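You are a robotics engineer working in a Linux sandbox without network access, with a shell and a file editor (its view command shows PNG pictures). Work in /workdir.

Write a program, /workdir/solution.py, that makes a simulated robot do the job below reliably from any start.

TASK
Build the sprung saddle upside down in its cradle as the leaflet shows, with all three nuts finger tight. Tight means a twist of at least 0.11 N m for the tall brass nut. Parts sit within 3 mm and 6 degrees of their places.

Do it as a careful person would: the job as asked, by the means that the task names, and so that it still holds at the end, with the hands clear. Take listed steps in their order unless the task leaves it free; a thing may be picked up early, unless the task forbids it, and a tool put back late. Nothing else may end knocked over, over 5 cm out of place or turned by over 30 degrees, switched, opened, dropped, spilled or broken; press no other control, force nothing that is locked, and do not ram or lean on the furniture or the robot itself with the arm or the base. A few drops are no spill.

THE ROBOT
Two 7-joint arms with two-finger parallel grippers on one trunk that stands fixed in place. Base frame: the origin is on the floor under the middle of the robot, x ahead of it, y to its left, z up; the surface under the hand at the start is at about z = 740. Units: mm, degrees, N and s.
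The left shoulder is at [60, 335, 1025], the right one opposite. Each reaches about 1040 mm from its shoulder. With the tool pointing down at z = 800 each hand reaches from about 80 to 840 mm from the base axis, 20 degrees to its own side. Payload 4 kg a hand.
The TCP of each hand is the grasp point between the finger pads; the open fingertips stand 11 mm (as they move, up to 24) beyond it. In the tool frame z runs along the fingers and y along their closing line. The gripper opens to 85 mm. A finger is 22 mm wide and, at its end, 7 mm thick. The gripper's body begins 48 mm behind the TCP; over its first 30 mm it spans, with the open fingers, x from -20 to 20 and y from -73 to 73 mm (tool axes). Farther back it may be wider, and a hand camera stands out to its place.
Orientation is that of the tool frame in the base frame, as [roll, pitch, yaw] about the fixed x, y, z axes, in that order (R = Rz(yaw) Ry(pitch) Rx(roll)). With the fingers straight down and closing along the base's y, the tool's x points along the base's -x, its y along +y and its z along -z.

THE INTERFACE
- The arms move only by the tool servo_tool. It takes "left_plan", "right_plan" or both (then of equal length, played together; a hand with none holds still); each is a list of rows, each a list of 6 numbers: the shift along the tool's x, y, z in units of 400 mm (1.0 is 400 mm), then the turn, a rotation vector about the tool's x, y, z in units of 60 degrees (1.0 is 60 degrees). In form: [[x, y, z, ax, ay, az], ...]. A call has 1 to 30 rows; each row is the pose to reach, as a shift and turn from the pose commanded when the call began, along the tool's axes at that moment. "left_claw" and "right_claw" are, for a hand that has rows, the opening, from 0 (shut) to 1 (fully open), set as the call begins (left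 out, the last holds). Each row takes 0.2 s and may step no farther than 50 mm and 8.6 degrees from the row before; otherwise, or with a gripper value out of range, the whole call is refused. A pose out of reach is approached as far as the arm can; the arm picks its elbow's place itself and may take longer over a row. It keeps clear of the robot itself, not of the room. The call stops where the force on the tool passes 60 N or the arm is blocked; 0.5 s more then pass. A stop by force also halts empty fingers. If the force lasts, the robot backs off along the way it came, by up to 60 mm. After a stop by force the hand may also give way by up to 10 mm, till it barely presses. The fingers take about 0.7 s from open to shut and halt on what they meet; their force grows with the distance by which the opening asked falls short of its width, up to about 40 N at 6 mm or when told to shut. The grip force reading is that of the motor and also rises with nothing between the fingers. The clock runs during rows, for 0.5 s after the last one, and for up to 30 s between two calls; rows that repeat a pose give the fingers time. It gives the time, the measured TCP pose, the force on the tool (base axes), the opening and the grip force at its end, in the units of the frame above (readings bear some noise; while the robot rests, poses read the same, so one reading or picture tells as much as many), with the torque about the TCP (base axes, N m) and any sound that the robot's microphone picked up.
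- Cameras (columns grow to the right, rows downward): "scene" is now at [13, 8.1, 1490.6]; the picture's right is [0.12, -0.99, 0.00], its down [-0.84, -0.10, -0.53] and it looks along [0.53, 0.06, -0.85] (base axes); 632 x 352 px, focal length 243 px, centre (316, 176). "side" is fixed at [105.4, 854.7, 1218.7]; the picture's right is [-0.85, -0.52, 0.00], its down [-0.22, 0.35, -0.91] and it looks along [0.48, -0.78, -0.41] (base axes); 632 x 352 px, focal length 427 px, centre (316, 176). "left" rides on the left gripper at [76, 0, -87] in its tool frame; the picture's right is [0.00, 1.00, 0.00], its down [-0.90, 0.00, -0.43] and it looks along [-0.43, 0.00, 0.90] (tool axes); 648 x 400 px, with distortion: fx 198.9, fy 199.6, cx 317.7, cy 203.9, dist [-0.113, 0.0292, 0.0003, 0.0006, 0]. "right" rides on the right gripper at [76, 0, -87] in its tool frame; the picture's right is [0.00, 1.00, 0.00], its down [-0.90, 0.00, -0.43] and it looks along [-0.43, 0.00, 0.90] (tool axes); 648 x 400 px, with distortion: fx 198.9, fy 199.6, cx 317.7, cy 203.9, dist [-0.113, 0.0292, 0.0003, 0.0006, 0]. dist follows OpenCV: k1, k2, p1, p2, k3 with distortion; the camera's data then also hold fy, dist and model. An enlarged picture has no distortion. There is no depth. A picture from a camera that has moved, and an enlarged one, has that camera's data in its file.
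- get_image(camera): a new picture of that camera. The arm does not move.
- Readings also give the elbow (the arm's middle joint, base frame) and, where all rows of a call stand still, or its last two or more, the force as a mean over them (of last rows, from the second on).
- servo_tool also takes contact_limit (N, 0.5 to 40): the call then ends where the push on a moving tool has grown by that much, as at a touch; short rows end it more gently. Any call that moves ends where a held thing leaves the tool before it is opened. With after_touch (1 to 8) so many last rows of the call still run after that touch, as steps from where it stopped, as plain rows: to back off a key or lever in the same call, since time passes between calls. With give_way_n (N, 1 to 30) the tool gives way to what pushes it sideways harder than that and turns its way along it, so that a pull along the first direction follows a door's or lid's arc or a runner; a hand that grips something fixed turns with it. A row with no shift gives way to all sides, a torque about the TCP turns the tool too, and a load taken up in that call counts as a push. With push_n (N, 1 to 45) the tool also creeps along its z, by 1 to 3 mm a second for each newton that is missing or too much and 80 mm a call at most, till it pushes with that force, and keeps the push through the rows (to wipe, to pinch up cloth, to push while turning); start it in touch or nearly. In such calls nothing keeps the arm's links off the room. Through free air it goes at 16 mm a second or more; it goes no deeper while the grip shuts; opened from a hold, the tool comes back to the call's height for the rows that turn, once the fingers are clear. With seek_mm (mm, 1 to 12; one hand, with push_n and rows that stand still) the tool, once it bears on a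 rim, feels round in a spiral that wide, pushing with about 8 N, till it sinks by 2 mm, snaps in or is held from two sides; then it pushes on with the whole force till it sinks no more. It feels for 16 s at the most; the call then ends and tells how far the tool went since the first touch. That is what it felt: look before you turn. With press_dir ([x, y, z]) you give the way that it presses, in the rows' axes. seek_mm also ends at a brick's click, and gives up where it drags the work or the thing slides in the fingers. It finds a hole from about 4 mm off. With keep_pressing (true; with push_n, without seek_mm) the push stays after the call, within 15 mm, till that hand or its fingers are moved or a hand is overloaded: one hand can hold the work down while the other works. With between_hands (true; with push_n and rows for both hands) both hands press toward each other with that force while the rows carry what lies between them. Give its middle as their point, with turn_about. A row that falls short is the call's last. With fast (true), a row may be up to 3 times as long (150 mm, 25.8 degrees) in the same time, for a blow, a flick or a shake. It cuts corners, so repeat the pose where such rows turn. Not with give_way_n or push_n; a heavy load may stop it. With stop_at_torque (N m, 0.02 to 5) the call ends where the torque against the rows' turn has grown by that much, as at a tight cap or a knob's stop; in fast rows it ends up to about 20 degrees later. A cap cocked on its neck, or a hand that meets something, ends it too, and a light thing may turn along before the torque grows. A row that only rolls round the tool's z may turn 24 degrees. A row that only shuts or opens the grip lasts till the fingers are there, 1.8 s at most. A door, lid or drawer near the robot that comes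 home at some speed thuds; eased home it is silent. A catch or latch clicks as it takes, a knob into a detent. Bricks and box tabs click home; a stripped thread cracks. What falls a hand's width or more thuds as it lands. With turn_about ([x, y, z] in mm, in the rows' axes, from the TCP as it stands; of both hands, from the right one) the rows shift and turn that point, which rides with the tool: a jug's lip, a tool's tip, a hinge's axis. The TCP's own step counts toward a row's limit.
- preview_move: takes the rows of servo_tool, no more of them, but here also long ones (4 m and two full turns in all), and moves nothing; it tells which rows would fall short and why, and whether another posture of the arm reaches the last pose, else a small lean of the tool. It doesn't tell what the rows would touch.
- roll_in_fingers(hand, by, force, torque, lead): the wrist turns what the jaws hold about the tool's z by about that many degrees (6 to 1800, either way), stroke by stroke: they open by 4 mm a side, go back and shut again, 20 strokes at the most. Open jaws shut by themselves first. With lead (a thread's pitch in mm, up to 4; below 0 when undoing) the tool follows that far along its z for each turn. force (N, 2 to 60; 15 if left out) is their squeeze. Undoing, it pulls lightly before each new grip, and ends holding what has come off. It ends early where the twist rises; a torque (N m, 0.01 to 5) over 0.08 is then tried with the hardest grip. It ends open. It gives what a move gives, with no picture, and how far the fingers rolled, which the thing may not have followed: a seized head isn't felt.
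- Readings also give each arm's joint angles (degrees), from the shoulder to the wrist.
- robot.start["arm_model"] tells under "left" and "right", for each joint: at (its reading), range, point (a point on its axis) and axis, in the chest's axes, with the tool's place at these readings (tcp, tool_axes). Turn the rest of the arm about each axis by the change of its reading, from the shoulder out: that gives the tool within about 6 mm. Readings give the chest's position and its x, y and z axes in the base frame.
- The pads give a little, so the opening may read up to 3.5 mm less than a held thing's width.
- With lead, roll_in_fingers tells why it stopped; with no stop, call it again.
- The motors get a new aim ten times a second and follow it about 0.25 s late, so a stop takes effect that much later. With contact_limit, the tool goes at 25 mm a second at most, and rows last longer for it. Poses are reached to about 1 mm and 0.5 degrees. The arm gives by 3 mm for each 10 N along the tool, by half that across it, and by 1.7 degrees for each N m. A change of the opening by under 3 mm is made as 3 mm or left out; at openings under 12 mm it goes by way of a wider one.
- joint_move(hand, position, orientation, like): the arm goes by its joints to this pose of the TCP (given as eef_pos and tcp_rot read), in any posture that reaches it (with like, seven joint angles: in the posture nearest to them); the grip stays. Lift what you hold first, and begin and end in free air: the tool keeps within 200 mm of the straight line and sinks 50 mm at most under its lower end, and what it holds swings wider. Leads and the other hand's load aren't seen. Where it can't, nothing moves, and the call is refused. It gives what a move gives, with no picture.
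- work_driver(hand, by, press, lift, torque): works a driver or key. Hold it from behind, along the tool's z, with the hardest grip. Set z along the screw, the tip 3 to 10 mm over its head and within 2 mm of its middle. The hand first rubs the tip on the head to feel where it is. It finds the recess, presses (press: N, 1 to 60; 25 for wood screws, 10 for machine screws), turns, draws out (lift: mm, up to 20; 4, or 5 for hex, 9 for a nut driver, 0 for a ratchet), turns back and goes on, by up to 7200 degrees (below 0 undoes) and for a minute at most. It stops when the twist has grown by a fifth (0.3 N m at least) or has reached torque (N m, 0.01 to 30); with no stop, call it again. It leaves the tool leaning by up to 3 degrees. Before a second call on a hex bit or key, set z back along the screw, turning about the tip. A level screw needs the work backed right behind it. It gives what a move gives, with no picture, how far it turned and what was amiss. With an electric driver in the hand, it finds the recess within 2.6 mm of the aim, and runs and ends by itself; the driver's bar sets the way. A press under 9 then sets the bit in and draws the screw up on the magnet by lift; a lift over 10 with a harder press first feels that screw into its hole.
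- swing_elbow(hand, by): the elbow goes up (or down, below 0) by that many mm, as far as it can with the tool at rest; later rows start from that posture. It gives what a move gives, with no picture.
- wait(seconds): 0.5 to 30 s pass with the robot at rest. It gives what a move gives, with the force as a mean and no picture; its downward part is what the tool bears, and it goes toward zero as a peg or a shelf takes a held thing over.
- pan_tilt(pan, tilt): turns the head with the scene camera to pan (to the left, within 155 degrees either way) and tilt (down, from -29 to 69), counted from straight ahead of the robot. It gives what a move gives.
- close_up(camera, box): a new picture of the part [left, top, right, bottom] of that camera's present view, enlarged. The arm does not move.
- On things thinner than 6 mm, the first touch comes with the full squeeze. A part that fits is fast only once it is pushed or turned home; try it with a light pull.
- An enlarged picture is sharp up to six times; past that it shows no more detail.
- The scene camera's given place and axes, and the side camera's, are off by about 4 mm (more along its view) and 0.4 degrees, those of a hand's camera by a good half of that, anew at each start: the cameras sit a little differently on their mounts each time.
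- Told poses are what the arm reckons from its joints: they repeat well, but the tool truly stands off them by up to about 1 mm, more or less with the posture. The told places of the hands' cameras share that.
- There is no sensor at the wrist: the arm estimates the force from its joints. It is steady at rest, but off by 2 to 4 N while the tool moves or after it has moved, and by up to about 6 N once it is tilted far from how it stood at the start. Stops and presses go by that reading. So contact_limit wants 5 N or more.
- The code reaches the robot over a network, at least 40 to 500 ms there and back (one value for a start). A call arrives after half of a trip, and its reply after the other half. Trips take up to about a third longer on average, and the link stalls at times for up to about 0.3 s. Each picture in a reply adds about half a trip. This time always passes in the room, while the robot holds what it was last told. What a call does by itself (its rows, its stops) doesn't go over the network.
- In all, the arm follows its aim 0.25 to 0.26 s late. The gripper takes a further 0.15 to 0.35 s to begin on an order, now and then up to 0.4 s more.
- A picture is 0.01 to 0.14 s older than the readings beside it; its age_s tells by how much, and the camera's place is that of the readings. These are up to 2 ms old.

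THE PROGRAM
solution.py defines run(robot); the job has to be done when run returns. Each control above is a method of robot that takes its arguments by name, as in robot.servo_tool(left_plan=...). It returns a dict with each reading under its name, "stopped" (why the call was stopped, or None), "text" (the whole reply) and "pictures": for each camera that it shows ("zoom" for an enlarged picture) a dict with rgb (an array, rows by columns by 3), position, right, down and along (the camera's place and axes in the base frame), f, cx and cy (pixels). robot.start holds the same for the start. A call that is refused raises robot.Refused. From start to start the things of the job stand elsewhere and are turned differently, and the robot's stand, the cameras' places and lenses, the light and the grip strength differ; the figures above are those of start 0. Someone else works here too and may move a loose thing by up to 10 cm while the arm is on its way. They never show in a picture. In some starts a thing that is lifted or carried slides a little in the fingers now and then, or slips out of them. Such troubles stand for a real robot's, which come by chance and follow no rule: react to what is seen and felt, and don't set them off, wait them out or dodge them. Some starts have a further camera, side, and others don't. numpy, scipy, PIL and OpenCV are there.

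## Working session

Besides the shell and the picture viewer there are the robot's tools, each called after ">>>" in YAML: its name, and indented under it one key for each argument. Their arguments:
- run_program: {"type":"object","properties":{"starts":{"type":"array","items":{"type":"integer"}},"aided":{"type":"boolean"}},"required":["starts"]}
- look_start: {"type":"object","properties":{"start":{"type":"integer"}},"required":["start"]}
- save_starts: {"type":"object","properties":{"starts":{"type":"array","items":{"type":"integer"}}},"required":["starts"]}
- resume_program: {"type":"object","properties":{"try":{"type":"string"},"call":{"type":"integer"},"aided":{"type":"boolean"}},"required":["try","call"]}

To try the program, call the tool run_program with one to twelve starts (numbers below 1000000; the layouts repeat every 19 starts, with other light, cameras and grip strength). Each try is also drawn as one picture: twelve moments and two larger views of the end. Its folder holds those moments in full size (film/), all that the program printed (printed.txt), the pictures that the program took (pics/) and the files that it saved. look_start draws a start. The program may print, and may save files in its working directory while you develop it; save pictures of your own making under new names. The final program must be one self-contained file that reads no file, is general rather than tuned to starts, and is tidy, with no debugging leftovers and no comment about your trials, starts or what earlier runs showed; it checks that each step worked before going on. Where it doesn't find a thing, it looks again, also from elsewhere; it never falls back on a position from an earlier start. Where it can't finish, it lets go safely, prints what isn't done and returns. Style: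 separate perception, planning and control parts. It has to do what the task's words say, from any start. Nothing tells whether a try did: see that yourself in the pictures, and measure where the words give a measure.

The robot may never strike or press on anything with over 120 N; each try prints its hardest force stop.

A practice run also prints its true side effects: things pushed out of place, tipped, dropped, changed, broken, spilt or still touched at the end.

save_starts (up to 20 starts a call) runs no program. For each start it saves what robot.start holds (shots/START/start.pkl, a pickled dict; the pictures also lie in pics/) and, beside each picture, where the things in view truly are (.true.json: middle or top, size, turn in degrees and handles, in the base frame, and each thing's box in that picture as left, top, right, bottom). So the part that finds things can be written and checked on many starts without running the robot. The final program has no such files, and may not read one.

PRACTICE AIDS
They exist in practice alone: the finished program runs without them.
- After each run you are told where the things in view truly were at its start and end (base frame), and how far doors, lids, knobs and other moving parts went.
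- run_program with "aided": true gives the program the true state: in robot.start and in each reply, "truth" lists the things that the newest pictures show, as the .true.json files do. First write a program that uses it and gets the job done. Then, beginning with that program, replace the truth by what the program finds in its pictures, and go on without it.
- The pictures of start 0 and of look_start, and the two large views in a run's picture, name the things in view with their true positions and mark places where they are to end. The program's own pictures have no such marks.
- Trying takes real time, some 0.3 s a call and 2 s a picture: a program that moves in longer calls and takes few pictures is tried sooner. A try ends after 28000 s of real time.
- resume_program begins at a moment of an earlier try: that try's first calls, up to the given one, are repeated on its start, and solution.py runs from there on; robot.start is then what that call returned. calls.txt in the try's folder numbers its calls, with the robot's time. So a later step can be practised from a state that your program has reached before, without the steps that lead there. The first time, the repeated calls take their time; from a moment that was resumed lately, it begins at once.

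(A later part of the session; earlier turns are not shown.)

```bash
cd /workdir; awk '/nut on the far/{f=1} f' runs/020_start6/printed.txt | cut -c1-330 | head -90
```

```text
 500.1 -- plan_fitting nut on the far rear stud [-123. -318.    5.] right cost 3.5 lean 0/0 drop 0 to [ 85. -78. 133.]
 503.8   again 0.76 [0.04 0.1  0.  ] | true [-0.02 -0.25 -0.55] tilt 0 # 99
 509.7   held 0.58 [-0.07  0.08 -0.  ] [-0.   -0.05  0.  ] w 13.9 | true [-0.03  0.05 -0.55] tilt 0 # 100
 516.0   held 0.49 [-0.   -0.06  0.08] [-0.    0.28  0.  ] w 13.9 | true [-0.11 -0.11 -0.36] tilt 0 # 101
 516.0   studs 0.73 [ 0.27 -0.01  0.  ] # 102
 521.4   lowered [0.63 0.27 0.17] [1.1 0.3 4.4]
 569.7    * roll_in_fingers {'hand': 'right', 'by': 720.0, 'lead': 1.25, 'torque': 0.2} -> None [ 86. -78. 131.] z 880.7 F [-1.7, -0.5, 0.5] w 22.1 ['fingers rolled: 720.0', 'strokes: 5']
 569.7   fitted nut 0.80 [-0.01  0.1   5.39] | true [1.   0.62 5.02] tilt 0 # 103
 641.7    * roll_in_fingers {'hand': 'right', 'by': 900.0, 'lead': 1.25, 'torque': 0.2} -> None [ 86. -78. 130.] z 879.4 F [-1.3, -0.1, 1.3] w 22.1 ['fingers rolled: 900.0', 'strokes: 6']
 641.7   fitted nut 0.79 [ 0.02 -0.02  2.06] | true [1.   0.62 2.02] tilt 0 # 104
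 695.6    * roll_in_fingers {'hand': 'right', 'by': 900.0, 'lead': 1.25, 'torque': 0.2} -> it turns too hard, or the strokes slip, at about 0.19 N m [ 85. -78. 131.] z 880.3 F [-0.3, -0.3, -0.9] w 21.8 ['fingers rolled: 500.0', 'strokes: 5', 'stopped: it turns too hard, or the strokes slip, at about 0.19 N m']
 695.6   fitted nut 0.74 [ 0.57  0.13 -0.38] | true [1.   0.62 0.02] tilt 0 # 105
 708.6    * roll_in_fingers {'hand': 'right', 'by': 540.0, 'lead': 1.25, 'torque': 0.2} -> the twist at the wrist rose to the torque asked for [ 85. -78. 130.] z 879.2 F [-0.5, -0.3, 1.2] w 24.5 ['fingers rolled: 1.0', 'strokes: 2', 'stopped: the twist at the wrist rose to the torque asked for']
 708.6   fitted nut 0.74 [ 0.05 -0.02  0.61] | true [1.   0.62 0.02] tilt 0 # 106
 717.1   fitted nut 0.79 [ 0.6   0.   -0.91] | true [1.   0.62 0.02] tilt 0 # 107
 722.3   locate nut 0.71 [ -49. -172.    5.] moved [-0.15  0.3  -0.07] tilt 0 colour [0.99, 0.93] | true [-0.08 -0.04 -0.83] tilt 0 # 108
 722.3 -- plan_fitting nut on the near rear stud [ -49. -172.    5.] right cost 3.3 lean 0/0 drop 0 to [-25. -78. 133.]
 728.6   again 0.74 [-0.22 -0.19  0.  ] | true [ 0.14  0.14 -0.83] tilt 0 # 110
 734.5   held 0.59 [ 0.16  0.15 -0.  ] [-0.    0.06  0.  ] w 13.9 | true [0.16 0.35 0.17] tilt 0 # 111
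 740.7   held 0.58 [ 0.   -0.06  0.01] [-0.   -0.05  0.  ] w 13.9 | true [ 0.37 -0.36  0.08] tilt 0 # 112
 740.7   studs 0.68 [ 0.37 -0.41 -0.  ] # 113
 747.6   lowered [ 0.08 -0.25  0.53] [-3.  -0.4  4.9]
 795.8    * roll_in_fingers {'hand': 'right', 'by': 720.0, 'lead': 1.25, 'torque': 0.2} -> None [-25. -78. 131.] z 880.2 F [-2.8, 1.9, 1.1] w 22.4 ['fingers rolled: 720.0', 'strokes: 5']
 795.8   fitted nut 0.68 [ 0.01 -0.11  4.16] | true [-0.37 -0.19  5.  ] tilt 0 # 114
 868.3    * roll_in_fingers {'hand': 'right', 'by': 900.0, 'lead': 1.25, 'torque': 0.2} -> None [-25. -78. 129.] z 878.7 F [-1.1, 0.2, 0.5] w 22.4 ['fingers rolled: 900.0', 'strokes: 6']
 868.3   fitted nut 0.69 [ 0.01 -0.11  1.23] | true [-0.37 -0.19  2.  ] tilt 0 # 115
 923.1    * roll_in_fingers {'hand': 'right', 'by': 893.4666884602339, 'lead': 1.25, 'torque': 0.2} -> the twist at the wrist rose to the torque asked for [-26. -79. 129.] z 878.5 F [-1.0, 0.4, -0.7] w 22.1 ['fingers rolled: 532.0', 'strokes: 5', 'stopped: the twist at the wrist rose to the torque asked for']
 923.1   fitted nut 0.58 [ 0.04  0.66 -1.82] | true [-0.37 -0.19 -0.  ] tilt 0 # 116
 936.0    * roll_in_fingers {'hand': 'right', 'by': 540.0, 'lead': 1.25, 'torque': 0.2} -> the twist at the wrist rose to the torque asked for [-25. -78. 130.] z 879.7 F [-1.0, 0.2, 0.4] w 22.1 ['fingers rolled: 2.0', 'strokes: 2', 'stopped: the twist at the wrist rose to the torque asked for']
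 936.0   fitted nut 0.69 [-0.11  0.03 -0.66] | true [-0.37 -0.19 -0.  ] tilt 0 # 117
 945.1   fitted nut 0.81 [-0.71 -0.05  0.65] | true [-0.37 -0.19 -0.  ] tilt 0 # 118
 949.2   locate nut 0.64 [-169. -186.   -2.] moved [ 1.02  0.47 -0.23] tilt 90 colour [0.99, 1.0] | true [ 0.04 -0.52 -0.17] tilt 90 # 119
 949.2 -- plan_standing nut on the nose stud [-169. -186.   -2.] right cost 18.6 lean 38/28 drop 4 to [-101.  134.   28.]
 959.4   again 0.67 [ 0.45 -0.24  0.  ] | true [-0.41 -0.28 -0.17] tilt 90 # 121
 965.4   held 0.63 [-0.08 -0.04  0.06] [-0.   -0.41 -0.  ] w 16.0 | true [-0.29  0.44 -0.17] tilt 90 # 122
 976.3    * swing_elbow {'hand': 'right', 'by': 200} -> None [-101.  134.   59.] z 808.3 F [-1.4, 0.6, 1.3] w 16.0 []
 976.3   held 0.72 [-0.07  0.    0.14] [-0.    0.16 -0.  ] w 16.0 | true [ 0.69 -0.06 -0.27] tilt 156 # 123
 993.0   locate nut 0.68 [-108.  146.    5.] moved [ 1.74 -2.46 -6.68] tilt 0 colour [0.99, 0.94] | true [ 0.47  0.17 -0.47] tilt 180 # 124
 993.0 -- plan_fitting nut on the nose stud [-108.  146.    5.] left cost 3.1 lean 0/0 drop 0 to [30. 98. 99.]
 996.8   again 0.77 [ 0.07 -0.1   0.  ] | true [ 0.4   0.27 -0.47] tilt 180 # 126
1004.8   held 0.62 [-0.2  -0.01 -0.  ] [ 0.   -0.16  0.  ] w 13.9 | true [ 0.48 -0.   -0.47] tilt 180 # 127
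1009.5   held 0.64 [-0.   -0.02  0.02] [0.   0.07 0.  ] w 13.9 | true [-0.13 -0.12  0.15] tilt 180 # 128
1009.5   studs 0.66 [-0.98  0.08 -0.  ] # 129
1014.6   lowered [-0.01  0.15  0.98] [1.5 1.1 3.4]
1063.4    * roll_in_fingers {'hand': 'left', 'by': 720.0, 'lead': 1.25, 'torque': 0.2} -> None [32. 98. 97.] z 846.2 F [1.7, 0.0, -1.3] w 22.1 ['fingers rolled: 720.0', 'strokes: 5']
1063.4   fitted nut 0.82 [0.04 0.67 6.86] | true [ 0.27 -0.15  5.11] tilt 180 # 130
1135.2    * roll_in_fingers {'hand': 'left', 'by': 900.0, 'lead': 1.25, 'torque': 0.2} -> None [31. 99. 95.] z 844.6 F [0.8, 2.0, -0.4] w 22.4 ['fingers rolled: 900.0', 'strokes: 6']
1135.2   fitted nut 0.86 [0.06 0.8  3.31] | true [ 0.27 -0.15  2.11] tilt 180 # 131
1188.3    * roll_in_fingers {'hand': 'left', 'by': 900.0, 'lead': 1.25, 'torque': 0.2} -> the twist at the wrist rose to the torque asked for [31. 99. 97.] z 845.9 F [0.9, 0.4, -1.6] w 22.1 ['fingers rolled: 522.0', 'strokes: 5', 'stopped: the twist at the wrist rose to the torque asked for']
1188.3   fitted nut 0.68 [-0.66  0.09  2.8 ] | true [ 0.27 -0.15  0.11] tilt 180 # 132
1200.8    * roll_in_fingers {'hand': 'left', 'by': 900.0, 'lead': 1.25, 'torque': 0.2} -> the twist at the wrist rose to the torque asked for [30. 98. 98.] z 847.4 F [2.2, 1.3, -1.7] w 22.1 ['fingers rolled: 2.0', 'strokes: 2', 'stopped: the twist at the wrist rose to the torque asked for']
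1200.8   fitted nut 0.71 [-0.64  0.08  3.04] | true [ 0.27 -0.15  0.11] tilt 180 # 133
nut on the nose stud: the nut does not get tight on its seat
1202.7 HITCH nut on the nose stud the nut does not get tight on its seat [ 31.  98. 143.] w 22.1
1212.6 board_again 0.65 [ 0.36  0.29  0.05 -0.01 -0.01  0.11] # 134
1212.6 TRUTH ALL [('seat', [-26, -78, 44], 0), ('buffer', [85, -78, 66], 0), ('spring', [85, -77, 67], 0), ('cap', [-25, -77, 89], 0), ('seat', [84, -78, 44], 0), ('buffer', [-25, -78, 66], 0), ('spring', [-26, -78, 67], 0), ('cap', [85, -77, 89], 0), ('bush', [30, 99, 51], 0), ('frame', [30, 11, 81], 0), ('bracket', [30, -78, 1
1215.7   fitted nut 0.61 [-0.57 -0.08 -1.21] | true [ 0.27 -0.15  0.11] tilt 180 # 135
1218.6 spot  # 136
1218.6 TRUTH [([30.0, 98.0, 71.0], 180, 107.0), ([85.0, -78.0, 105.0], 0, 23.0), ([-25.0, -77.0, 105.0], 0, 154.0)]
1218.6 -- plan_fitting nut on the nose stud [30. 98. 69.] None
1218.6 -- plan_standing nut on the nose stud [30. 98. 69.] left cost 5.8 lean 0/0 drop 0 to [-116.  115.   26.]
1228.8    * swing_elbow {'hand': 'left', 'by': 200} -> None [ 32. 105. 145.] z 894.8 F [1.4, 1.5, -1.0] w 27.9 []
1228.8   again 0.57 [1.39 1.25 0.  ] | true [-0.55 -1.32  1.32] tilt 180 # 144
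1236.7   held 0.59 [-0.39 -0.07 -0.  ] [ 0.    0.99 -0.  ] w 13.9 | true [-0.66 -1.7   1.32] tilt 180 # 145
1241.8    * servo_tool {} -> stopped in row 15 (left hand): the force on the tool passed its limit at 73 N (the readings are from after the stop); the commanded pose is now the measured one [-107.  123.   92.] z 841.5 F [0.2, 1.2, 0.4] w 13.9 
nut on the nose stud: the left arm stopped: stopped in row 15 (left hand): the force on the tool passed its limit at 73 N (the readings are from after the stop); the commanded pose is now the measured one
1241.8 HITCH nut on the nose stud the left arm stopped: stopped in row 15 (left hand): the force on the tool passed its limit at 73 N (the readings are from after the stop); the commanded pose is now the measured one [-107.  123.   92.] w 13.9
1252.4    * servo_tool {'contact_limit': 8} -> stopped in row 7 (left hand): the force on the tool changed by as much as was asked; the commanded pose now lies on the row's line, as far along as the tool got [ 35. 109.  95.] z 844.5 F [2.5, 1.3, -4.8] w 13.9 
1261.0 board_again 0.10 [11.97  5.28  0.01 -0.   -0.   -0.01] # 146
1262.4 find_board 0.50 [373.11 -12.24 748.62  -0.01   0.01  12.76] # 147
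1275.0 pads 0.82 # 148
1275.0 saddle 0.09 [363.36  -7.34 735.43  -0.01   0.01  12.32] # [149, 150, 151]
1280.7 pads 0.79 # 152
1280.7 saddle 0.08 [363.73  -7.74 735.88  -0.01   0.01  12.47] # [153, 154, 155, 156]
1285.9 pads 0.80 # 157
1285.9 saddle 0.08 [363.28  -7.95 735.27  -0.     0.01  12.73] # [158, 159, 160, 161, 162]
nut on the nose stud: the left camera does not make out the saddle
1285.9 HITCH nut on the nose stud the left camera does not make out the saddle [ 36. -13. 203.] w 50.0
1295.3 board_again 0.23 [-0.51  0.09  0.   -0.01  0.    0.11] # 163
1296.8 find_board 0.49 [373.11 -12.26 748.62  -0.01   0.01  12.75] # 164
1296.8 TRUTH ALL [('seat', [2, -19, 44], 0), ('buffer', [99, -72, 66], 0), ('spring', [100, -71, 67], 0), ('cap', [3, -19, 89], 0), ('seat', [99, -71, 44], 0), ('buffer', [2, -19, 66], 0), ('spring', [2, -19, 67], 0), ('cap', [100, -71, 89], 0), ('bush', [135, 110, 51], 0), ('frame', [93, 32, 81], 0), ('bracket', [51, -46, 114],
1302.3   fitted nut 0.14 [-0.    0.7  10.78] | true [  -4.73 -120.98   34.8 ] tilt 0 # 165
1305.0   fitted nut 0.17 [ 0.   -0.7   6.21] | true [  -4.73 -120.98   34.8 ] tilt 0 # 166
1308.9 spot nut[ 56. -25.   6.] # 167
1308.9 TRUTH [([135.0, 109.0, 71.0], 180, 107.0), ([99.0, -71.0, 105.0], 0, -5.0), ([3.0, -19.0, 105.0], 0, 126.0)]
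1317.1   locate nut 0.29 [ 56. -31.   9.] moved [-0.12 -6.32  3.47] tilt 64 colour [0.0, 0.0] | true [-53.46  12.3   96.41] tilt 0 # 175
1324.1 spot nut[189. 121.  -4.] # 177
1331.1   locate nut 0.15 [174. 124.   3.] moved [-14.94   3.41   6.82] tilt 54 colour [0.0, 0.0] | true [-39.33 -14.97  68.07] tilt 180 # 185
1336.2 spot nut[-21. 303.   7.] # 187
1342.2   locate nut 0.38 [-22. 299.  12.] moved [-0.57 -4.21  5.12] tilt 67 colour [0.0, 0.0] | true [ 156.83 -188.31   59.27] tilt 180 # 195
```

```bash
cd /workdir; for s in 5 9; do echo == $s; grep -n -m1 -B12 -A22 'HITCH' runs/020_start$s/printed.txt | cut -c1-420; done
```

```text
== 5
14-  59.9 -- plan_fitting spring seat on the far rear stud [  30. -210.   16.] right cost 6.7 lean 0/0 drop 4 to [ 85. -78.  64.]
15-  71.1   again 0.41 [ 0.48  0.42 -0.  ] | true [-0.38 -0.29 -0.36] tilt 0 # 20
16-  78.5   held 0.42 [0.03 0.1  0.  ] [-0.    1.06  0.  ] w 44.4 | true [-0.23 -0.48 -0.36] tilt 0 # 21
17-  83.8   held 0.43 [-0.   -0.09 -0.  ] [ 0.    0.07 -0.  ] w 44.4 | true [-1.16  0.3  -0.66] tilt 0 # 22
18-  83.8   studs 0.78 [ 0.25  0.2  -0.  ] # 23
19-  91.9   lowered [0.22 0.05 0.14] [-0.5 -0.8  1.4]
20- 100.2   fitted spring seat 0.45 [-0.77 -0.05 -1.  ] | true [-1.17 -0.04 -0.02] tilt 0 # 24
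21- 100.2 -- plan_fitting spring seat on the near rear stud [ 100. -210.   16.] right cost 6.6 lean 0/0 drop 4 to [-25. -78.  64.]
22- 104.3   again 0.35 [ 0.41  0.29 -0.  ] | true [-0.31 -0.16 -0.29] tilt 0 # 25
23- 111.6   held 0.42 [0.06 0.05 0.  ] [-0.    1.02  0.  ] w 44.4 | true [-0.47 -0.09 -0.29] tilt 1 # 26
24- 115.8    * servo_tool {} -> stopped in row 7 (right hand): the held thing left the tool; the commanded pose is now the measured one [  39. -210.  110.] z 859.5 F [0.7, -1.7, -0.7] w 9.6 
25-spring seat on the near rear stud: the right arm stopped: stopped in row 7 (right hand): the held thing left the tool; the commanded pose is now the measured one
26: 115.8 HITCH spring seat on the near rear stud the right arm stopped: stopped in row 7 (right hand): the held thing left the tool; the commanded pose is now the measured one [  39. -210.  110.] w 9.6
27- 122.8 board_again 0.62 [ 0.11 -0.28 -0.25 -0.01  0.01 -0.05] # 27
28- 122.8 TRUTH ALL [('seat', [73, -209, 10], 19), ('buffer', [-77, -442, 1], 90), ('spring', [-73, -285, 22], 0), ('cap', [100, -285, 14], 0), ('seat', [84, -78, 43], 0), ('buffer', [-148, -181, 17], 0), ('spring', [163, -376, 19], 20), ('cap', [30, -285, 14], 0), ('bush', [70, -498, 1], 0), ('frame', [-25, 245, 30], 0), ('bracket', [-20, 385, 28], 0), ('nut', [-23, -443, -5], 0), ('nut', [-137, -111, 4], 0), ('nut'
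29- 126.5   fitted spring seat 0.04 [ 0.7 -0.   9.7] | true [108.83  -0.04  -0.13] tilt 0 # 28
30- 129.0   fitted spring seat 0.03 [-0.7  -0.   10.41] | true [108.83  -0.04  -0.13] tilt 0 # 29
31- 132.0 spot seat[  30. -210.   16.] cap[  30. -285.   15.] cap[ 100. -285.   15.] frame[ 63. 245.  44.] bracket[-20. 385.  12.] spring[ -72. -287.   23.] spring[ 157. -374.   23.] buffer[-149. -181.   18.] buffer[ -77. -443.    2.] bush[  70. -498.    2.] nut[  21. -378.    6.] nut[-137. -111.    6.] nut[ -20. -451.   -2.] # 30
32- 132.0 TRUTH [([73.0, -209.0, 10.0], 19, -91.0), ([84.0, -78.0, 43.0], 0, -105.0)]
33- 132.0 -- plan_fitting spring seat on the near rear stud [  30. -210.   16.] right cost 6.6 lean 0/0 drop 4 to [-25. -78.  64.]
34- 141.5   again 0.07 [1.1  2.66 0.  ] | true [41.76 -1.73 -5.36] tilt 19 # 38
35-spring seat on the near rear stud: the spring seat is no longer where it was
36- 141.5 HITCH spring seat on the near rear stud the spring seat is no longer where it was [  30. -209.   88.] w 60.0
37- 148.9 board_again 0.61 [ 0.1  -0.31 -0.25 -0.01  0.01 -0.05] # 39
38- 148.9 TRUTH ALL [('seat', [73, -209, 10], 19), ('buffer', [-77, -442, 1], 90), ('spring', [-73, -285, 22], 0), ('cap', [100, -285, 14], 0), ('seat', [84, -78, 43], 0), ('buffer', [-148, -181, 17], 0), ('spring', [163, -376, 19], 20), ('cap', [30, -285, 14], 0), ('bush', [70, -498, 1], 0), ('frame', [-25, 245, 30], 0), ('bracket', [-20, 385, 28], 0), ('nut', [-23, -443, -5], 0), ('nut', [-137, -111, 4], 0), ('nut'
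39- 148.9 spot seat[  30. -210.   16.] cap[  30. -285.   15.] cap[ 100. -285.   15.] frame[ 63. 245.  44.] bracket[-20. 385.  12.] spring[ -72. -287.   23.] spring[ 173. -383.   14.] buffer[-148. -180.   18.] buffer[ -77. -443.    2.] bush[  70. -498.    2.] nut[  21. -379.    6.] nut[-137. -111.    6.] nut[ -23. -443.   -4.] # 40
40- 148.9 TRUTH [([73.0, -209.0, 10.0], 19, -91.0), ([84.0, -78.0, 43.0], 0, -105.0)]
41- 148.9 -- plan_fitting spring seat on the near rear stud [  30. -210.   16.] right cost 6.6 lean 0/0 drop 4 to [-25. -78.  64.]
42- 159.3   again 0.07 [ 1.16  2.61 -0.  ] | true [41.7  -1.67 -5.36] tilt 19 # 48
43-spring seat on the near rear stud: the spring seat is no longer where it was
44- 159.3 HITCH spring seat on the near rear stud the spring seat is no longer where it was [  30. -210.   87.] w 60.0
45- 166.6 board_again 0.61 [ 0.1  -0.3  -0.25 -0.01  0.01 -0.05] # 49
46- 166.6 TRUTH ALL [('seat', [73, -209, 10], 19), ('buffer', [-77, -442, 1], 90), ('spring', [-73, -285, 22], 0), ('cap', [100, -285, 14], 0), ('seat', [84, -78, 43], 0), ('buffer', [-148, -181, 17], 0), ('spring', [163, -376, 19], 20), ('cap', [30, -285, 14], 0), ('bush', [70, -498, 1], 0), ('frame', [-25, 245, 30], 0), ('bracket', [-20, 385, 28], 0), ('nut', [-23, -443, -5], 0), ('nut', [-137, -111, 4], 0), ('nut'
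47- 166.6 spot seat[  30. -210.   16.] cap[  30. -285.   15.] cap[ 100. -285.   15.] frame[ 63. 245.  44.] bracket[-20. 385.  12.] spring[ -72. -287.   23.] spring[ 173. -383.   14.] buffer[-148. -180.   18.] buffer[ -77. -444.    2.] bush[  70. -498.    2.] nut[  21. -378.    6.] nut[-137. -111.    6.] nut[ -23. -443.   -4.] # 50
48- 166.6 TRUTH [([73.0, -209.0, 10.0], 19, -91.0), ([84.0, -78.0, 43.0], 0, -105.0)]
== 9
13-  64.6 -- plan_fitting spring seat on the far rear stud [  30. -210.   16.] right cost 6.7 lean 0/0 drop 4 to [ 85. -78.  64.]
14-  78.5   again 0.40 [ 0.85 -0.47 -0.  ] | true [-0.77 -0.06 -0.5 ] tilt 0 # 20
15-  86.4   held 0.46 [-0.32 -0.03  0.  ] [-0.   1.1  0. ] w 46.1 | true [-0.27  0.17 -0.5 ] tilt 0 # 21
16-  92.5   held 0.45 [-0.   -0.05  0.19] [-0.  -0.2  0. ] w 46.1 | true [-0.65 -0.03 -0.4 ] tilt 1 # 22
17-  92.5   studs 0.77 [ 0.24 -0.06 -0.  ] # 23
18- 106.8   lowered [-0.33 -0.13 -0.15] [1.7 1.8 0.8]
19- 115.8   fitted spring seat 0.44 [-0.71 -0.05 -0.27] | true [-0.25 -0.41 -0.15] tilt 0 # 24
20- 115.8 -- plan_fitting spring seat on the near rear stud [ 100. -210.   16.] right cost 6.7 lean 0/0 drop 4 to [-25. -78.  64.]
21- 120.5   again 0.31 [ 0.91  0.51 -0.  ] | true [-0.83 -1.   -0.45] tilt 0 # 25
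22- 128.8   held 0.44 [-0.01  0.02  0.  ] [-0.    1.05  0.  ] w 44.4 | true [-1.25 -0.57 -0.45] tilt 0 # 26
23- 133.8    * servo_tool {} -> stopped in row 8 (right hand): the held thing left the tool; the commanded pose is now the measured one [   6. -210.  110.] z 859.5 F [0.9, 1.5, -1.1] w 30.4 
24-spring seat on the near rear stud: the right arm stopped: stopped in row 8 (right hand): the held thing left the tool; the commanded pose is now the measured one
25: 133.8 HITCH spring seat on the near rear stud the right arm stopped: stopped in row 8 (right hand): the held thing left the tool; the commanded pose is now the measured one [   6. -210.  110.] w 30.4
26- 141.5 board_again 0.71 [-0.4   0.04  0.01  0.   -0.   -0.01] # 27
27- 141.5 TRUTH ALL [('seat', [21, -245, 9], 154), ('buffer', [-108, -61, 17], 0), ('spring', [-137, -141, 22], 0), ('cap', [100, -285, 14], 0), ('seat', [85, -78, 43], 0), ('buffer', [204, -308, 8], 0), ('spring', [-49, -175, 22], 0), ('cap', [30, -285, 14], 0), ('bush', [10, -390, 10], 0), ('frame', [-25, 245, 30], 0), ('bracket', [-20, 385, 28], 0), ('nut', [-106, -424, -3], 90), ('nut', [278, -353, -5], 0), ('nut
28- 145.8   fitted spring seat 0.04 [-0.   -0.7   9.82] | true [109.75  -0.47  -0.22] tilt 0 # 28
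29- 150.2   fitted spring seat 0.03 [ 0.7   0.   10.35] | true [109.75  -0.47  -0.22] tilt 0 # 29
30- 153.6 spot seat[  30. -210.   16.] cap[  30. -285.   15.] cap[ 100. -285.   15.] frame[ 63. 245.  44.] bracket[-20. 385.  12.] spring[ -48. -175.   23.] spring[-139. -141.   23.] buffer[ 204. -310.    9.] buffer[-110.  -61.   18.] bush[   8. -389.   11.] nut[-141. -349.    6.] nut[-107. -424.   -2.] nut[ 279. -354.   -4.] # 30
31- 153.6 TRUTH [([21.0, -245.0, 9.0], 154, 86.0), ([85.0, -78.0, 43.0], 0, -30.0)]
32- 153.6 -- plan_fitting spring seat on the near rear stud [  30. -210.   16.] right cost 6.7 lean 0/0 drop 4 to [-25. -78.  64.]
33- 167.3    * swing_elbow {'hand': 'right', 'by': 200} -> None [  30. -210.   88.] z 837.4 F [1.0, 2.3, 0.9] w 60.0 []
34- 167.3   again 0.07 [ 2.53 -0.47  0.  ] | true [-11.69 -34.99  -6.5 ] tilt 154 # 38
35-spring seat on the near rear stud: the spring seat is no longer where it was
36- 167.3 HITCH spring seat on the near rear stud the spring seat is no longer where it was [  30. -210.   88.] w 60.0
37- 175.6 board_again 0.71 [-0.4   0.04  0.02  0.   -0.   -0.01] # 39
38- 175.6 TRUTH ALL [('seat', [21, -245, 9], 154), ('buffer', [-108, -61, 17], 0), ('spring', [-137, -141, 22], 0), ('cap', [100, -285, 14], 0), ('seat', [85, -78, 43], 0), ('buffer', [204, -308, 8], 0), ('spring', [-49, -175, 22], 0), ('cap', [30, -285, 14], 0), ('bush', [10, -390, 10], 0), ('frame', [-25, 245, 30], 0), ('bracket', [-20, 385, 28], 0), ('nut', [-106, -424, -3], 90), ('nut', [278, -353, -5], 0), ('nut
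39- 175.6 spot seat[  30. -210.   16.] cap[  30. -285.   15.] cap[ 100. -285.   15.] frame[ 63. 245.  44.] bracket[-20. 385.  12.] spring[ -48. -175.   23.] spring[-139. -141.   23.] buffer[ 204. -310.    9.] buffer[-110.  -61.   18.] bush[   8. -389.   11.] nut[-141. -349.    6.] nut[-107. -424.   -2.] nut[ 279. -354.   -4.] # 40
40- 175.6 TRUTH [([21.0, -245.0, 9.0], 154, 86.0), ([85.0, -78.0, 43.0], 0, -30.0)]
41- 175.6 -- plan_fitting spring seat on the near rear stud [  30. -210.   16.] right cost 6.7 lean 0/0 drop 4 to [-25. -78.  64.]
42- 188.1   again 0.08 [ 3.01 -3.43  0.  ] | true [-12.18 -32.03  -6.5 ] tilt 154 # 48
43-spring seat on the near rear stud: the spring seat is no longer where it was
44- 188.1 HITCH spring seat on the near rear stud the spring seat is no longer where it was [  30. -210.   88.] w 60.0
45- 196.3 board_again 0.71 [-0.41  0.04  0.02  0.   -0.   -0.01] # 49
46- 196.3 TRUTH ALL [('seat', [21, -245, 9], 154), ('buffer', [-108, -61, 17], 0), ('spring', [-137, -141, 22], 0), ('cap', [100, -285, 14], 0), ('seat', [85, -78, 43], 0), ('buffer', [204, -308, 8], 0), ('spring', [-49, -175, 22], 0), ('cap', [30, -285, 14], 0), ('bush', [10, -390, 10], 0), ('frame', [-25, 245, 30], 0), ('bracket', [-20, 385, 28], 0), ('nut', [-106, -424, -3], 90), ('nut', [278, -353, -5], 0), ('nut
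47- 196.3 spot seat[  30. -210.   16.] cap[  30. -285.   15.] cap[ 100. -285.   15.] frame[ 63. 245.  44.] bracket[-20. 385.  12.] spring[ -48. -175.   23.] spring[-139. -141.   23.] buffer[ 204. -310.    9.] buffer[-110.  -61.   18.] bush[   8. -389.   11.] nut[-141. -349.    6.] nut[-107. -424.   -2.] nut[ 279. -354.   -4.] # 50
```

```bash
cd /workdir; for s in 12; do echo == $s; grep -n -m1 -B6 -A12 'HITCH' runs/020_start$s/printed.txt | cut -c1-520; done; for s in 0; do echo == $s; grep -n  'HITCH\|spot \|!!' runs/020_start$s/printed.txt | cut -c1-200 | head -24; done; ls runs/020_start0
```

```text
== 12
88- 430.3   locate nose bush 0.55 [-142. -458.    1.] moved [ 0.58 -0.16 -0.63] tilt 0 colour [0.99, 0.71] | true [-0.3  -0.22 -0.15] tilt 0 # 88
89- 435.6   locate nut 0.64 [ -76. -427.   -3.] moved [ 1.03 -0.71 -0.83] tilt 90 colour [1.0, 0.99] | true [-0.15 -0.17  0.05] tilt 90 # 90
90- 435.6 -- plan_fitting nose bush on the nose stud [-142. -458.    1.] right cost 10.2 lean 10/10 drop 0 to [30. 94. 73.]
91- 439.4   again 0.68 [ 0.13 -0.17 -0.  ] | true [-0.43 -0.05 -0.15] tilt 0 # 92
92- 445.2   held 0.44 [-0.2  -0.05  0.04] [-0.   -1.28  0.  ] w 21.3 | true [-0.22 -0.02 -0.15] tilt 0 # 93
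93-nose bush on the nose stud: the right arm has no clear way
94: 447.1 HITCH nose bush on the nose stud the right arm has no clear way [-138. -459.   54.] w 21.3
95- 460.4 board_again 0.64 [-0.46 -0.11  0.01 -0.   -0.    0.01] # 94
96- 460.4 TRUTH ALL [('seat', [-26, -78, 43], 0), ('buffer', [-26, -78, 65], 0), ('spring', [-26, -79, 66], 0), ('cap', [-26, -78, 88], 0), ('seat', [84, -78, 43], 0), ('buffer', [85, -78, 65], 0), ('spring', [84, -78, 66], 180), ('cap', [84, -78, 88], 0), ('bush', [-143, -458, 1], 0), ('frame', [-26, 245, 30], 0), ('bracket', [-21, 385, 28], 0), ('nut', [-77, -427, -3], 90), ('nut', [148, -364, 4], 0), ('nut', [-18, -267, 4], 0)]
97- 463.1   fitted nose bush 0.07 [-0.7  -0.   11.73] | true [-172.71 -556.11  -49.4 ] tilt 0 # 95
98- 465.3   fitted nose bush 0.07 [ 0.7 -0.   1.8] | true [-172.71 -556.11  -49.4 ] tilt 0 # 96
99- 468.3 spot frame[ 63. 245.  44.] bracket[-19. 385.  12.] bush[-144. -457.    2.] nut[ 147. -365.    6.] nut[ -19. -267.    6.] nut[ -78. -426.   -2.] # 97
100- 468.3 TRUTH [([-143.0, -458.0, 1.0], 0, 45.0)]
101- 475.3   locate nose bush 0.69 [-142. -458.    1.] moved [ 1.4  -0.75 -1.01] tilt 0 colour [0.99, 0.71] | true [-0.09 -0.17  0.23] tilt 0 # 105
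102- 480.7   locate nut 0.67 [ -76. -427.   -3.] moved [ 1.45 -0.72 -0.71] tilt 90 colour [1.0, 0.99] | true [-0.2  -0.12 -0.06] tilt 90 # 107
103- 480.7 -- plan_fitting nose bush on the nose stud [-142. -458.    1.] right cost 10.6 lean 10/10 drop 0 to [27. 97. 73.]
104- 484.4   again 0.69 [ 0.15 -0.22 -0.  ] | true [-0.25  0.05  0.23] tilt 0 # 109
105- 492.4   held 0.44 [-0.73 -0.09  0.13] [-0.    0.11  0.  ] w 21.3 | true [0.5  0.09 0.23] tilt 0 # 110
106-nose bush on the nose stud: the right arm has no clear way
== 0
13:  56.7 spot seat[  30. -210.   16.] seat[ 100. -210.   16.] cap[  30. -285.   16.] cap[ 100. -285.   16.] frame[ 63. 245.  44.] bracket[-20. 385.  12.] spring[ -83. -475.   14.] spring[218. 663.  1
52: 234.5 spot spring[-167. -200.   23.] # 51
105: 475.6 spot nut[-186.   97.   -2.] nut[ 66. 487.  -2.] nut[ 80. 434.  -2.] # 102
109: 500.0 spot nut[-191.   69.   -2.] nut[ 70. 509.  -2.] nut[ 65. 435.  -2.] # 116
116: 527.5 HITCH nut on the far rear stud the nut is no longer where it was [-205.   84.   72.] w 28.0
125: 554.4 spot nut[ 84. 698.  -2.] nut[ 76. 680.  -2.] nut[-191.   69.   -2.] # 138
131: 571.1 HITCH nut on the far rear stud the fingers cannot get at the nut [-197.  -37.  134.] w 50.1
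141: 602.2 spot nut[ 77. 670.  -2.] nut[ 84. 691.  -2.] nut[-191.   68.   -2.] # 157
147: 629.6 spot nut[ 85. 705.  -2.] nut[ 66. 489.  -2.] nut[-186.   97.   -2.] # 171
151: 648.9 spot nut[ 80. 432.  -2.] # 183
154: 662.2 spot nut[ -29. -181.    6.] # 193
171: 902.9 spot  # 205
172: 902.9 spot nut[ 67. 501.  -2.] # 213
174: 917.3 spot  # 223
175: 919.2 spot  # 224
176: 921.8 spot nut[ -40. -330.    6.] # 225
181: 946.0    !! servo_tool ['heard: thud'] elbows [63.0, 335.2, 1446.3] [269.0, -204.2, 1367.9]
184: 946.0 HITCH nut on the near rear stud the right arm stopped: stopped in row 15 (right hand): the held thing left the tool; the commanded pose is now the measured one [ -46. -117.  165.] w 0.0
191: 971.2 spot nut[ 77. 705.  -2.] nut[ 76. 669.  -2.] # 235
194: 984.2 spot nut[-191.   67.   -2.] nut[ 84. 693.  -2.] # 245
199: 999.3 HITCH nut on the near rear stud the fingers cannot get at the nut [ -5. 670. 145.] w 50.1
206:1023.1 spot nut[ 76. 670.  -2.] nut[ 83. 694.  -2.] # 262
210:1042.6 spot nut[ 70. 505.  -2.] nut[ 68. 485.  -2.] # 274
213:1060.3 spot nut[-191.   68.   -2.] nut[ 75. 706.  -2.] # 286
calls.txt
elb.pkl
film
film.png
log.pkl
pics
printed.txt
solution.py
```

```bash
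cd /workdir; grep -n 'HITCH\|!!\|\* servo' runs/020_start12/printed.txt | cut -c1-200 | head -20; grep -n -m1 -B8 -A8 'HITCH rail' runs/020_start12/printed.txt | cut -c1-420; echo; grep -n -B6 -A12 'HITCH' runs/020_start7/printed.txt | cut -c1-260
```

```text
94: 447.1 HITCH nose bush on the nose stud the right arm has no clear way [-138. -459.   54.] w 21.3
107: 494.2 HITCH nose bush on the nose stud the right arm has no clear way [-139. -458.   53.] w 21.3
119: 540.9 HITCH nose bush on the nose stud the fingers did not close on the nose bush [-141. -461.   23.] w 0.0
135: 609.1    * servo_tool {} -> stopped in row 4 (left hand): the held thing left the tool; the commanded pose is now the measured one [ -5. 196. 115.] z 865.1 F [0.3, 1.1, 1.4] w 9.7 
137: 609.1 HITCH rail frame on its studs the left arm stopped: stopped in row 4 (left hand): the held thing left the tool; the commanded pose is now the measured one [ -5. 196. 115.] w 9.7
147: 628.6 HITCH rail frame on its studs the rail frame is no longer where it was [-15. 246. 113.] w 64.5
155: 639.6 HITCH rail frame on its studs the rail frame is no longer where it was [-15. 244. 113.] w 64.5
163: 650.7 HITCH rail frame on its studs the rail frame is no longer where it was [-15. 245. 113.] w 64.5
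171: 661.7 HITCH rail frame on its studs the rail frame is no longer where it was [-14. 244. 114.] w 64.5
179: 673.1 HITCH rail frame on its studs the rail frame is no longer where it was [-14. 245. 114.] w 64.5
187: 684.0 HITCH rail frame on its studs the rail frame is no longer where it was [-14. 245. 113.] w 64.5
195: 695.3 HITCH rail frame on its studs the rail frame is no longer where it was [-15. 245. 113.] w 64.5
203: 706.3 HITCH rail frame on its studs the rail frame is no longer where it was [-14. 245. 113.] w 64.5
211: 717.8 HITCH rail frame on its studs the rail frame is no longer where it was [-15. 246. 113.] w 64.5
219: 728.7 HITCH rail frame on its studs the rail frame is no longer where it was [-14. 245. 113.] w 64.5
227: 739.8 HITCH rail frame on its studs the rail frame is no longer where it was [-15. 246. 113.] w 64.5
129- 580.4   studs 0.80 [-0.36 -0.08 -0.  ] # 141
130- 586.1   lowered [ 0.09  0.36 -0.04] [ 0.1 -3.   3. ]
131- 598.0   fitted nose bush 0.62 [-0.02  0.05 -0.48] | true [-0.35 -0.03 -0.39] tilt 0 # 142
132- 598.0 -- plan_fitting rail frame on its studs [ 64. 245.  44.] left cost 0.9 lean 0/0 drop 0 to [ 30.  -0. 107.]
133- 599.4   again 0.47 [-0.81  0.03 -0.  ] | true [-88.16  -0.09 -13.82] tilt 0 # 143
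134- 606.0   held 0.38 [0.29 0.03 0.  ] [-0.    0.37 -0.  ] w 49.7 | true [-88.46   0.58 -13.82] tilt 0 # 144
135- 609.1    * servo_tool {} -> stopped in row 4 (left hand): the held thing left the tool; the commanded pose is now the measured one [ -5. 196. 115.] z 865.1 F [0.3, 1.1, 1.4] w 9.7 
136-rail frame on its studs: the left arm stopped: stopped in row 4 (left hand): the held thing left the tool; the commanded pose is now the measured one
137: 609.1 HITCH rail frame on its studs the left arm stopped: stopped in row 4 (left hand): the held thing left the tool; the commanded pose is now the measured one [ -5. 196. 115.] w 9.7
138- 615.9 board_again 0.65 [-0.01 -0.03 -0.01 -0.   -0.    0.01] # 145
139- 615.9 TRUTH ALL [('seat', [-25, -78, 43], 0), ('buffer', [-25, -78, 65], 0), ('spring', [-25, -79, 66], 0), ('cap', [-25, -78, 88], 0), ('seat', [85, -78, 43], 0), ('buffer', [86, -78, 65], 0), ('spring', [85, -78, 66], 180), ('cap', [85, -78, 88], 0), ('bush', [30, 98, 50], 0), ('frame', [-22, 236, 32], 1), ('bracket', [-20, 385, 28], 0), ('nut', [-76, -427, -3], 90), ('nut', [149, -364, 4], 0), ('nut', [-17, -
140- 618.4   fitted rail frame 0.14 [-0.01  0.07  3.88] | true [-52.04 313.98 -60.36] tilt 1 # 146
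141- 621.2   fitted rail frame 0.12 [-0.66 -0.07 -2.35] | true [-52.04 313.98 -60.36] tilt 1 # 147
142- 624.2 spot frame[ 63. 245.  44.] bracket[-19. 385.  12.] nut[ 149. -365.    6.] nut[ -17. -268.    6.] nut[ -77. -427.   -2.] # 148
143- 624.2 TRUTH [([-22.0, 236.0, 32.0], 1, -5.0)]
144- 624.2 -- plan_fitting rail frame on its studs [ 63. 245.  44.] left cost 0.9 lean 0/0 drop 0 to [ 30.  -0. 107.]
145- 628.6   again 0.18 [-0.33 -1.58  0.  ] | true [-85.29  -7.39 -11.82] tilt 1 # 156

127- 819.4    * roll_in_fingers {'hand': 'right', 'by': 540.0, 'lead': 1.25, 'torque': 0.2} -> the twist at the wrist rose to the torque asked for [ 85. -78. 132.] z 882.2 F [0.5, -1.5, 0.1] w 20.9 ['fingers rolled: 2.0', 'strokes: 2', 'stopped: the twist at t
128- 819.4   fitted nut 0.76 [-0.04 -0.63 -1.25] | true [-0.36 -0.55 -0.26] tilt 0 # 121
129- 823.7   fitted nut 0.75 [-0.02  0.65  0.65] | true [-0.36 -0.55 -0.26] tilt 0 # 122
130- 823.7 -- plan_fitting nut on the near rear stud [ -42. -469.   -4.] right cost 2.8 lean 0/0 drop 0 to [-25. -78. 133.]
131- 828.8   again 0.74 [0.37 0.11 0.  ] | true [-0.55 -0.15 -0.42] tilt 0 # 123
132-nut on the near rear stud: the fingers did not close on the nut
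133: 837.1 HITCH nut on the near rear stud the fingers did not close on the nut [ -42. -468.   17.] w 0.0
134- 843.8 board_again 0.62 [-0.01 -0.25 -0.11 -0.    0.   -0.04] # 124
135- 843.8 TRUTH ALL [('seat', [-24, -79, 43], 0), ('buffer', [-24, -79, 65], 180), ('spring', [-24, -79, 66], 0), ('cap', [-24, -79, 88], 0), ('seat', [85, -79, 43], 0), ('buffer', [85, -79, 65], 0), ('spring', [85, -79, 66], 0), ('cap', [85, -78, 88], 0), ('
136- 843.8 spot nut[-105. -472.   -4.] nut[-179. -232.   -4.] # 125
137- 843.8 TRUTH [([85.0, -79.0, 104.0], 0, 143.0), ([-178.0, -233.0, -5.0], 0, 53.0), ([-104.0, -473.0, -5.0], 0, -139.0)]
138- 851.0   locate nut 0.61 [-103. -473.   -4.] moved [ 1.11 -1.24 -0.63] tilt 0 colour [0.98, 0.94] | true [-0.88  0.19 -0.63] tilt 0 # 133
139- 851.0 -- plan_fitting nut on the near rear stud [-103. -473.   -4.] right cost 3.3 lean 0/0 drop 0 to [-25. -78. 133.]
140- 854.8   again 0.76 [0.3  0.26 0.  ] | true [-1.18 -0.07 -0.63] tilt 0 # 135
141- 861.3   held 0.62 [-0.13  0.11 -0.  ] [-0.   -0.08  0.  ] w 14.1 | true [-1.06  0.01  0.37] tilt 0 # 136
142- 870.1   held 0.58 [ 0.   -0.03  0.03] [-0.    0.14  0.  ] w 14.1 | true [-0.34 -0.84 -0.49] tilt 0 # 137
143- 870.1   studs 0.72 [ 0.5  -0.11  0.  ] # 138
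144- 877.5   lowered [-0.37 -0.17  0.06] [-2.1 -2.7  4.9]
145- 925.9    * roll_in_fingers {'hand': 'right', 'by': 720.0, 'lead': 1.25, 'torque': 0.2} -> None [-26. -78. 130.] z 880.2 F [0.7, -0.4, -1.0] w 22.0 ['fingers rolled: 720.0', 'strokes: 5']
```

```bash
cd /workdir; sed -n 80,125p runs/020_start19/printed.txt | cut -c1-250; sed -n 176,192p runs/020_start0/printed.txt | cut -c1-250
```

```text
 354.3   fitted spring cap 0.68 [ 0.66 -0.04 -1.39] | true [-0.22 -0.01 -0.07] tilt 0 # 75
 359.9   locate nose bush 0.66 [ 115. -459.    2.] moved [-0.77  0.21 -0.43] tilt 0 colour [0.94, 0.61] | true [-0.19  0.28  0.17] tilt 0 # 76
 365.7   locate nut 0.76 [ 124. -393.    5.] moved [ 0.21  0.46 -0.35] tilt 0 colour [0.99, 0.84] | true [-0.23 -0.18 -0.41] tilt 0 # 78
 365.7 -- plan_fitting nose bush on the nose stud [ 115. -459.    2.] right cost 5.3 lean 10/10 drop 0 to [28. 95. 73.]
 369.1   again 0.69 [ 0.11 -0.02 -0.  ] | true [-0.3   0.3   0.17] tilt 0 # 80
 375.1   held 0.65 [-0.15 -0.03 -0.03] [ 0.   -0.69  0.  ] w 21.9 | true [-0.14  0.13  0.17] tilt 0 # 81
 380.6    !! servo_tool ['heard: thud'] elbows [65.8, 334.9, 1446.0] [280.8, -223.0, 1367.0]
 380.6    * servo_tool {} -> stopped in row 16 (right hand): the held thing left the tool; the commanded pose is now the measured one [  75. -262.  164.] z 913.3 F [-0.9, -0.7, -2.4] w 0.0 
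nose bush on the nose stud: the right arm stopped: stopped in row 16 (right hand): the held thing left the tool; the commanded pose is now the measured one
 380.6 HITCH nose bush on the nose stud the right arm stopped: stopped in row 16 (right hand): the held thing left the tool; the commanded pose is now the measured one [  75. -262.  164.] w 0.0
 387.5 board_again 0.65 [-0.1   0.33 -0.01 -0.    0.    0.  ] # 82
 387.5 TRUTH ALL [('seat', [-25, -78, 44], 0), ('buffer', [85, -77, 66], 0), ('spring', [-25, -78, 67], 0), ('cap', [-25, -78, 89], 0), ('seat', [85, -77, 44], 0), ('buffer', [-25, -77, 66], 0), ('spring', [86, -77, 67], 0), ('cap', [85, -78, 89], 0)
 392.5   fitted nose bush 0.06 [ 0.    0.71 11.65] | true [  -5.32 -458.98  -39.84] tilt 0 # 83
 395.9   fitted nose bush 0.04 [-0.    0.    3.11] | true [  -5.32 -458.98  -39.84] tilt 0 # 84
 400.6 spot frame[ 63. 245.  44.] bracket[-20. 385.  12.] bush[  25. -361.   11.] nut[ 124. -394.    6.] nut[ -40. -331.    6.] nut[ -29. -181.    6.] # 85
 400.6 TRUTH [([25.0, -361.0, 11.0], 0, 8.0)]
 407.8   locate nose bush 0.65 [  25. -360.   10.] moved [ 0.72  0.39 -0.62] tilt 0 colour [0.91, 0.63] | true [-0.56 -0.6   0.36] tilt 0 # 93
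 413.0   locate nut 0.79 [ -41. -330.    5.] moved [-0.62  0.63 -0.29] tilt 0 colour [0.99, 0.93] | true [-0.44 -0.05 -0.47] tilt 0 # 95
 413.0 -- plan_fitting nose bush on the nose stud [  25. -360.   10.] right cost 5.4 lean 10/10 drop 0 to [28. 95. 73.]
 416.9   again 0.69 [-0.23 -0.4  -0.  ] | true [-0.34 -0.2   0.36] tilt 0 # 97
 422.7   held 0.60 [-0.38 -0.08 -0.07] [ 0.   -0.72  0.  ] w 21.6 | true [0.23 0.2  0.36] tilt 0 # 98
 426.2    * servo_tool {} -> stopped in row 6 (right hand): the held thing left the tool; the commanded pose is now the measured one [  21. -360.  165.] z 914.0 F [-0.4, -1.1, -2.0] w 0.0 
nose bush on the nose stud: the right arm stopped: stopped in row 6 (right hand): the held thing left the tool; the commanded pose is now the measured one
 426.2 HITCH nose bush on the nose stud the right arm stopped: stopped in row 6 (right hand): the held thing left the tool; the commanded pose is now the measured one [  21. -360.  165.] w 0.0
 432.6 board_again 0.65 [-0.09  0.32 -0.02 -0.    0.    0.  ] # 99
 432.6 TRUTH ALL [('seat', [-25, -78, 44], 0), ('buffer', [85, -77, 66], 0), ('spring', [-25, -78, 67], 0), ('cap', [-25, -78, 89], 0), ('seat', [85, -77, 44], 0), ('buffer', [-25, -77, 66], 0), ('spring', [86, -77, 67], 0), ('cap', [85, -78, 89], 0)
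 437.5   fitted nose bush 0.06 [ 0.   -0.69 11.89] | true [  17.68 -454.98  -39.84] tilt 90 # 100
 441.0   fitted nose bush 0.07 [0.   0.   3.42] | true [  17.68 -454.98  -39.84] tilt 90 # 101
 445.6 spot frame[ 63. 245.  44.] bracket[-20. 385.  12.] bush[  50. -357.   11.] nut[ 124. -394.    6.] nut[ -41. -330.    6.] nut[ -28. -181.    6.] # 102
 445.6 TRUTH [([48.0, -357.0, 11.0], 90, -83.0)]
 452.4    * swing_elbow {'hand': 'right', 'by': 200} -> None [  58. -271.  132.] z 880.9 F [-0.3, -0.2, -1.5] w 50.0 []
 454.3   locate nose bush 0.64 [  48. -357.   11.] moved [-1.27  0.43 -0.22] tilt 90 colour [0.96, 0.84] | true [-0.61 -0.23 -0.04] tilt 90 # 110
 454.3 -- plan_standing nose bush on the nose stud [  48. -357.   11.] right cost 14.6 lean 26/40 drop 0 to [-60. 137.  32.]
 462.6   again 0.62 [ 0.11 -0.12 -0.  ] | true [-0.72 -0.1  -0.04] tilt 90 # 112
 468.4   held 0.50 [-0.1   0.21  0.05] [-0.   -0.35 -0.01] w 21.2 | true [-0.57  0.56 -0.04] tilt 90 # 113
 482.6    * swing_elbow {'hand': 'right', 'by': 200} -> None [-60. 138.  61.] z 810.6 F [-1.6, -0.1, -0.8] w 21.2 []
 482.6   held 0.54 [-0.62 -0.07  0.75] [-0.   -0.18 -0.  ] w 21.2 | true [-0.53 -0.12  0.24] tilt 24 # 114
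 498.6   locate nose bush 0.67 [-63. 143.  10.] moved [ 3.4  -5.19 -4.1 ] tilt 0 colour [0.95, 0.75] | true [-0.76  0.17  0.35] tilt 0 # 115
 498.6 -- plan_fitting nose bush on the nose stud [-63. 143.  10.] left cost 2.1 lean 0/0 drop 0 to [30. 98. 73.]
 501.9   again 0.67 [-0.16  0.1  -0.  ] | true [-0.6   0.07  0.35] tilt 0 # 117
 511.5   held 0.47 [-0.36  0.08 -0.  ] [-0.  -1.1 -0. ] w 21.9 | true [-0.27 -0.08  0.35] tilt 0 # 118
 515.7   held 0.48 [-0.    0.05  0.23] [-0.    0.39 -0.  ] w 21.9 | true [0.35 0.27 0.08] tilt 0 # 119
 515.7   studs 0.65 [-0.5   0.08  0.  ] # 120
 521.2   lowered [ 0.35  0.12 -0.1 ] [-1.2  0.5  5. ]
 528.0   fitted nose bush 0.64 [-0.    0.04  0.14] | true [ 0.18 -0.06  0.15] tilt 0 # 121
 528.0 -- plan_fitting rail frame on its studs [ 64. 245.  44.] left cost 0.9 lean 0/0 drop 0 to [ 30.   0. 107.]
 921.8 spot nut[ -40. -330.    6.] # 225
 930.9   locate nut 0.61 [ -40. -330.    6.] moved [0.05 0.74 0.39] tilt 0 colour [0.98, 0.94] | true [-0.77 -0.4  -1.24] tilt 0 # 226
 930.9 -- plan_fitting nut on the near rear stud [ -40. -330.    6.] right cost 2.6 lean 0/0 drop 0 to [-25. -78. 133.]
 934.5   again 0.72 [0.62 0.13 0.  ] | true [-1.39 -0.53 -1.24] tilt 0 # 228
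 940.5   held 0.59 [-0.07  0.11 -0.  ] [-0.   -0.03  0.  ] w 14.0 | true [-1.41 -0.27 -0.24] tilt 0 # 229
 946.0    !! servo_tool ['heard: thud'] elbows [63.0, 335.2, 1446.3] [269.0, -204.2, 1367.9]
 946.0    * servo_tool {} -> stopped in row 15 (right hand): the held thing left the tool; the commanded pose is now the measured one [ -46. -117.  165.] z 914.1 F [0.6, 0.0, 0.9] w 0.0 
nut on the near rear stud: the right arm stopped: stopped in row 15 (right hand): the held thing left the tool; the commanded pose is now the measured one
 946.0 HITCH nut on the near rear stud the right arm stopped: stopped in row 15 (right hand): the held thing left the tool; the commanded pose is now the measured one [ -46. -117.  165.] w 0.0
 953.0 board_again 0.56 [ 0.77 -0.04  0.03 -0.   -0.   -0.14] # 230
 953.0 TRUTH ALL [('seat', [-24, -78, 44], 0), ('buffer', [-24, -78, 66], 0), ('spring', [-24, -78, 67], 0), ('cap', [-24, -78, 89], 0), ('seat', [86, -77, 44], 0), ('buffer', [86, -77, 66], 0), ('spring', [86, -77, 67], 0), ('cap', [86, -78, 89], 0)
 957.0   fitted nut 0.14 [-0.7  -0.02  7.25] | true [110.88  -0.12   0.05] tilt 0 # 231
 959.7   fitted nut 0.17 [-0.01  0.69  1.08] | true [110.88  -0.12   0.05] tilt 0 # 232
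 963.3   fitted nut 0.13 [-0.01 -0.72 -0.56] | true [  56.13 -176.19   34.04] tilt 0 # 233
 966.7   fitted nut 0.13 [ 0.01 -0.7  -2.49] | true [  56.13 -176.19   34.04] tilt 0 # 234
 971.2 spot nut[ 77. 705.  -2.] nut[ 76. 669.  -2.] # 235
 971.2 TRUTH [([124.0, -393.0, 5.0], 0, 105.0), ([86.0, -78.0, 105.0], 0, -98.0), ([-47.0, -149.0, 5.0], 0, -123.0)]
```

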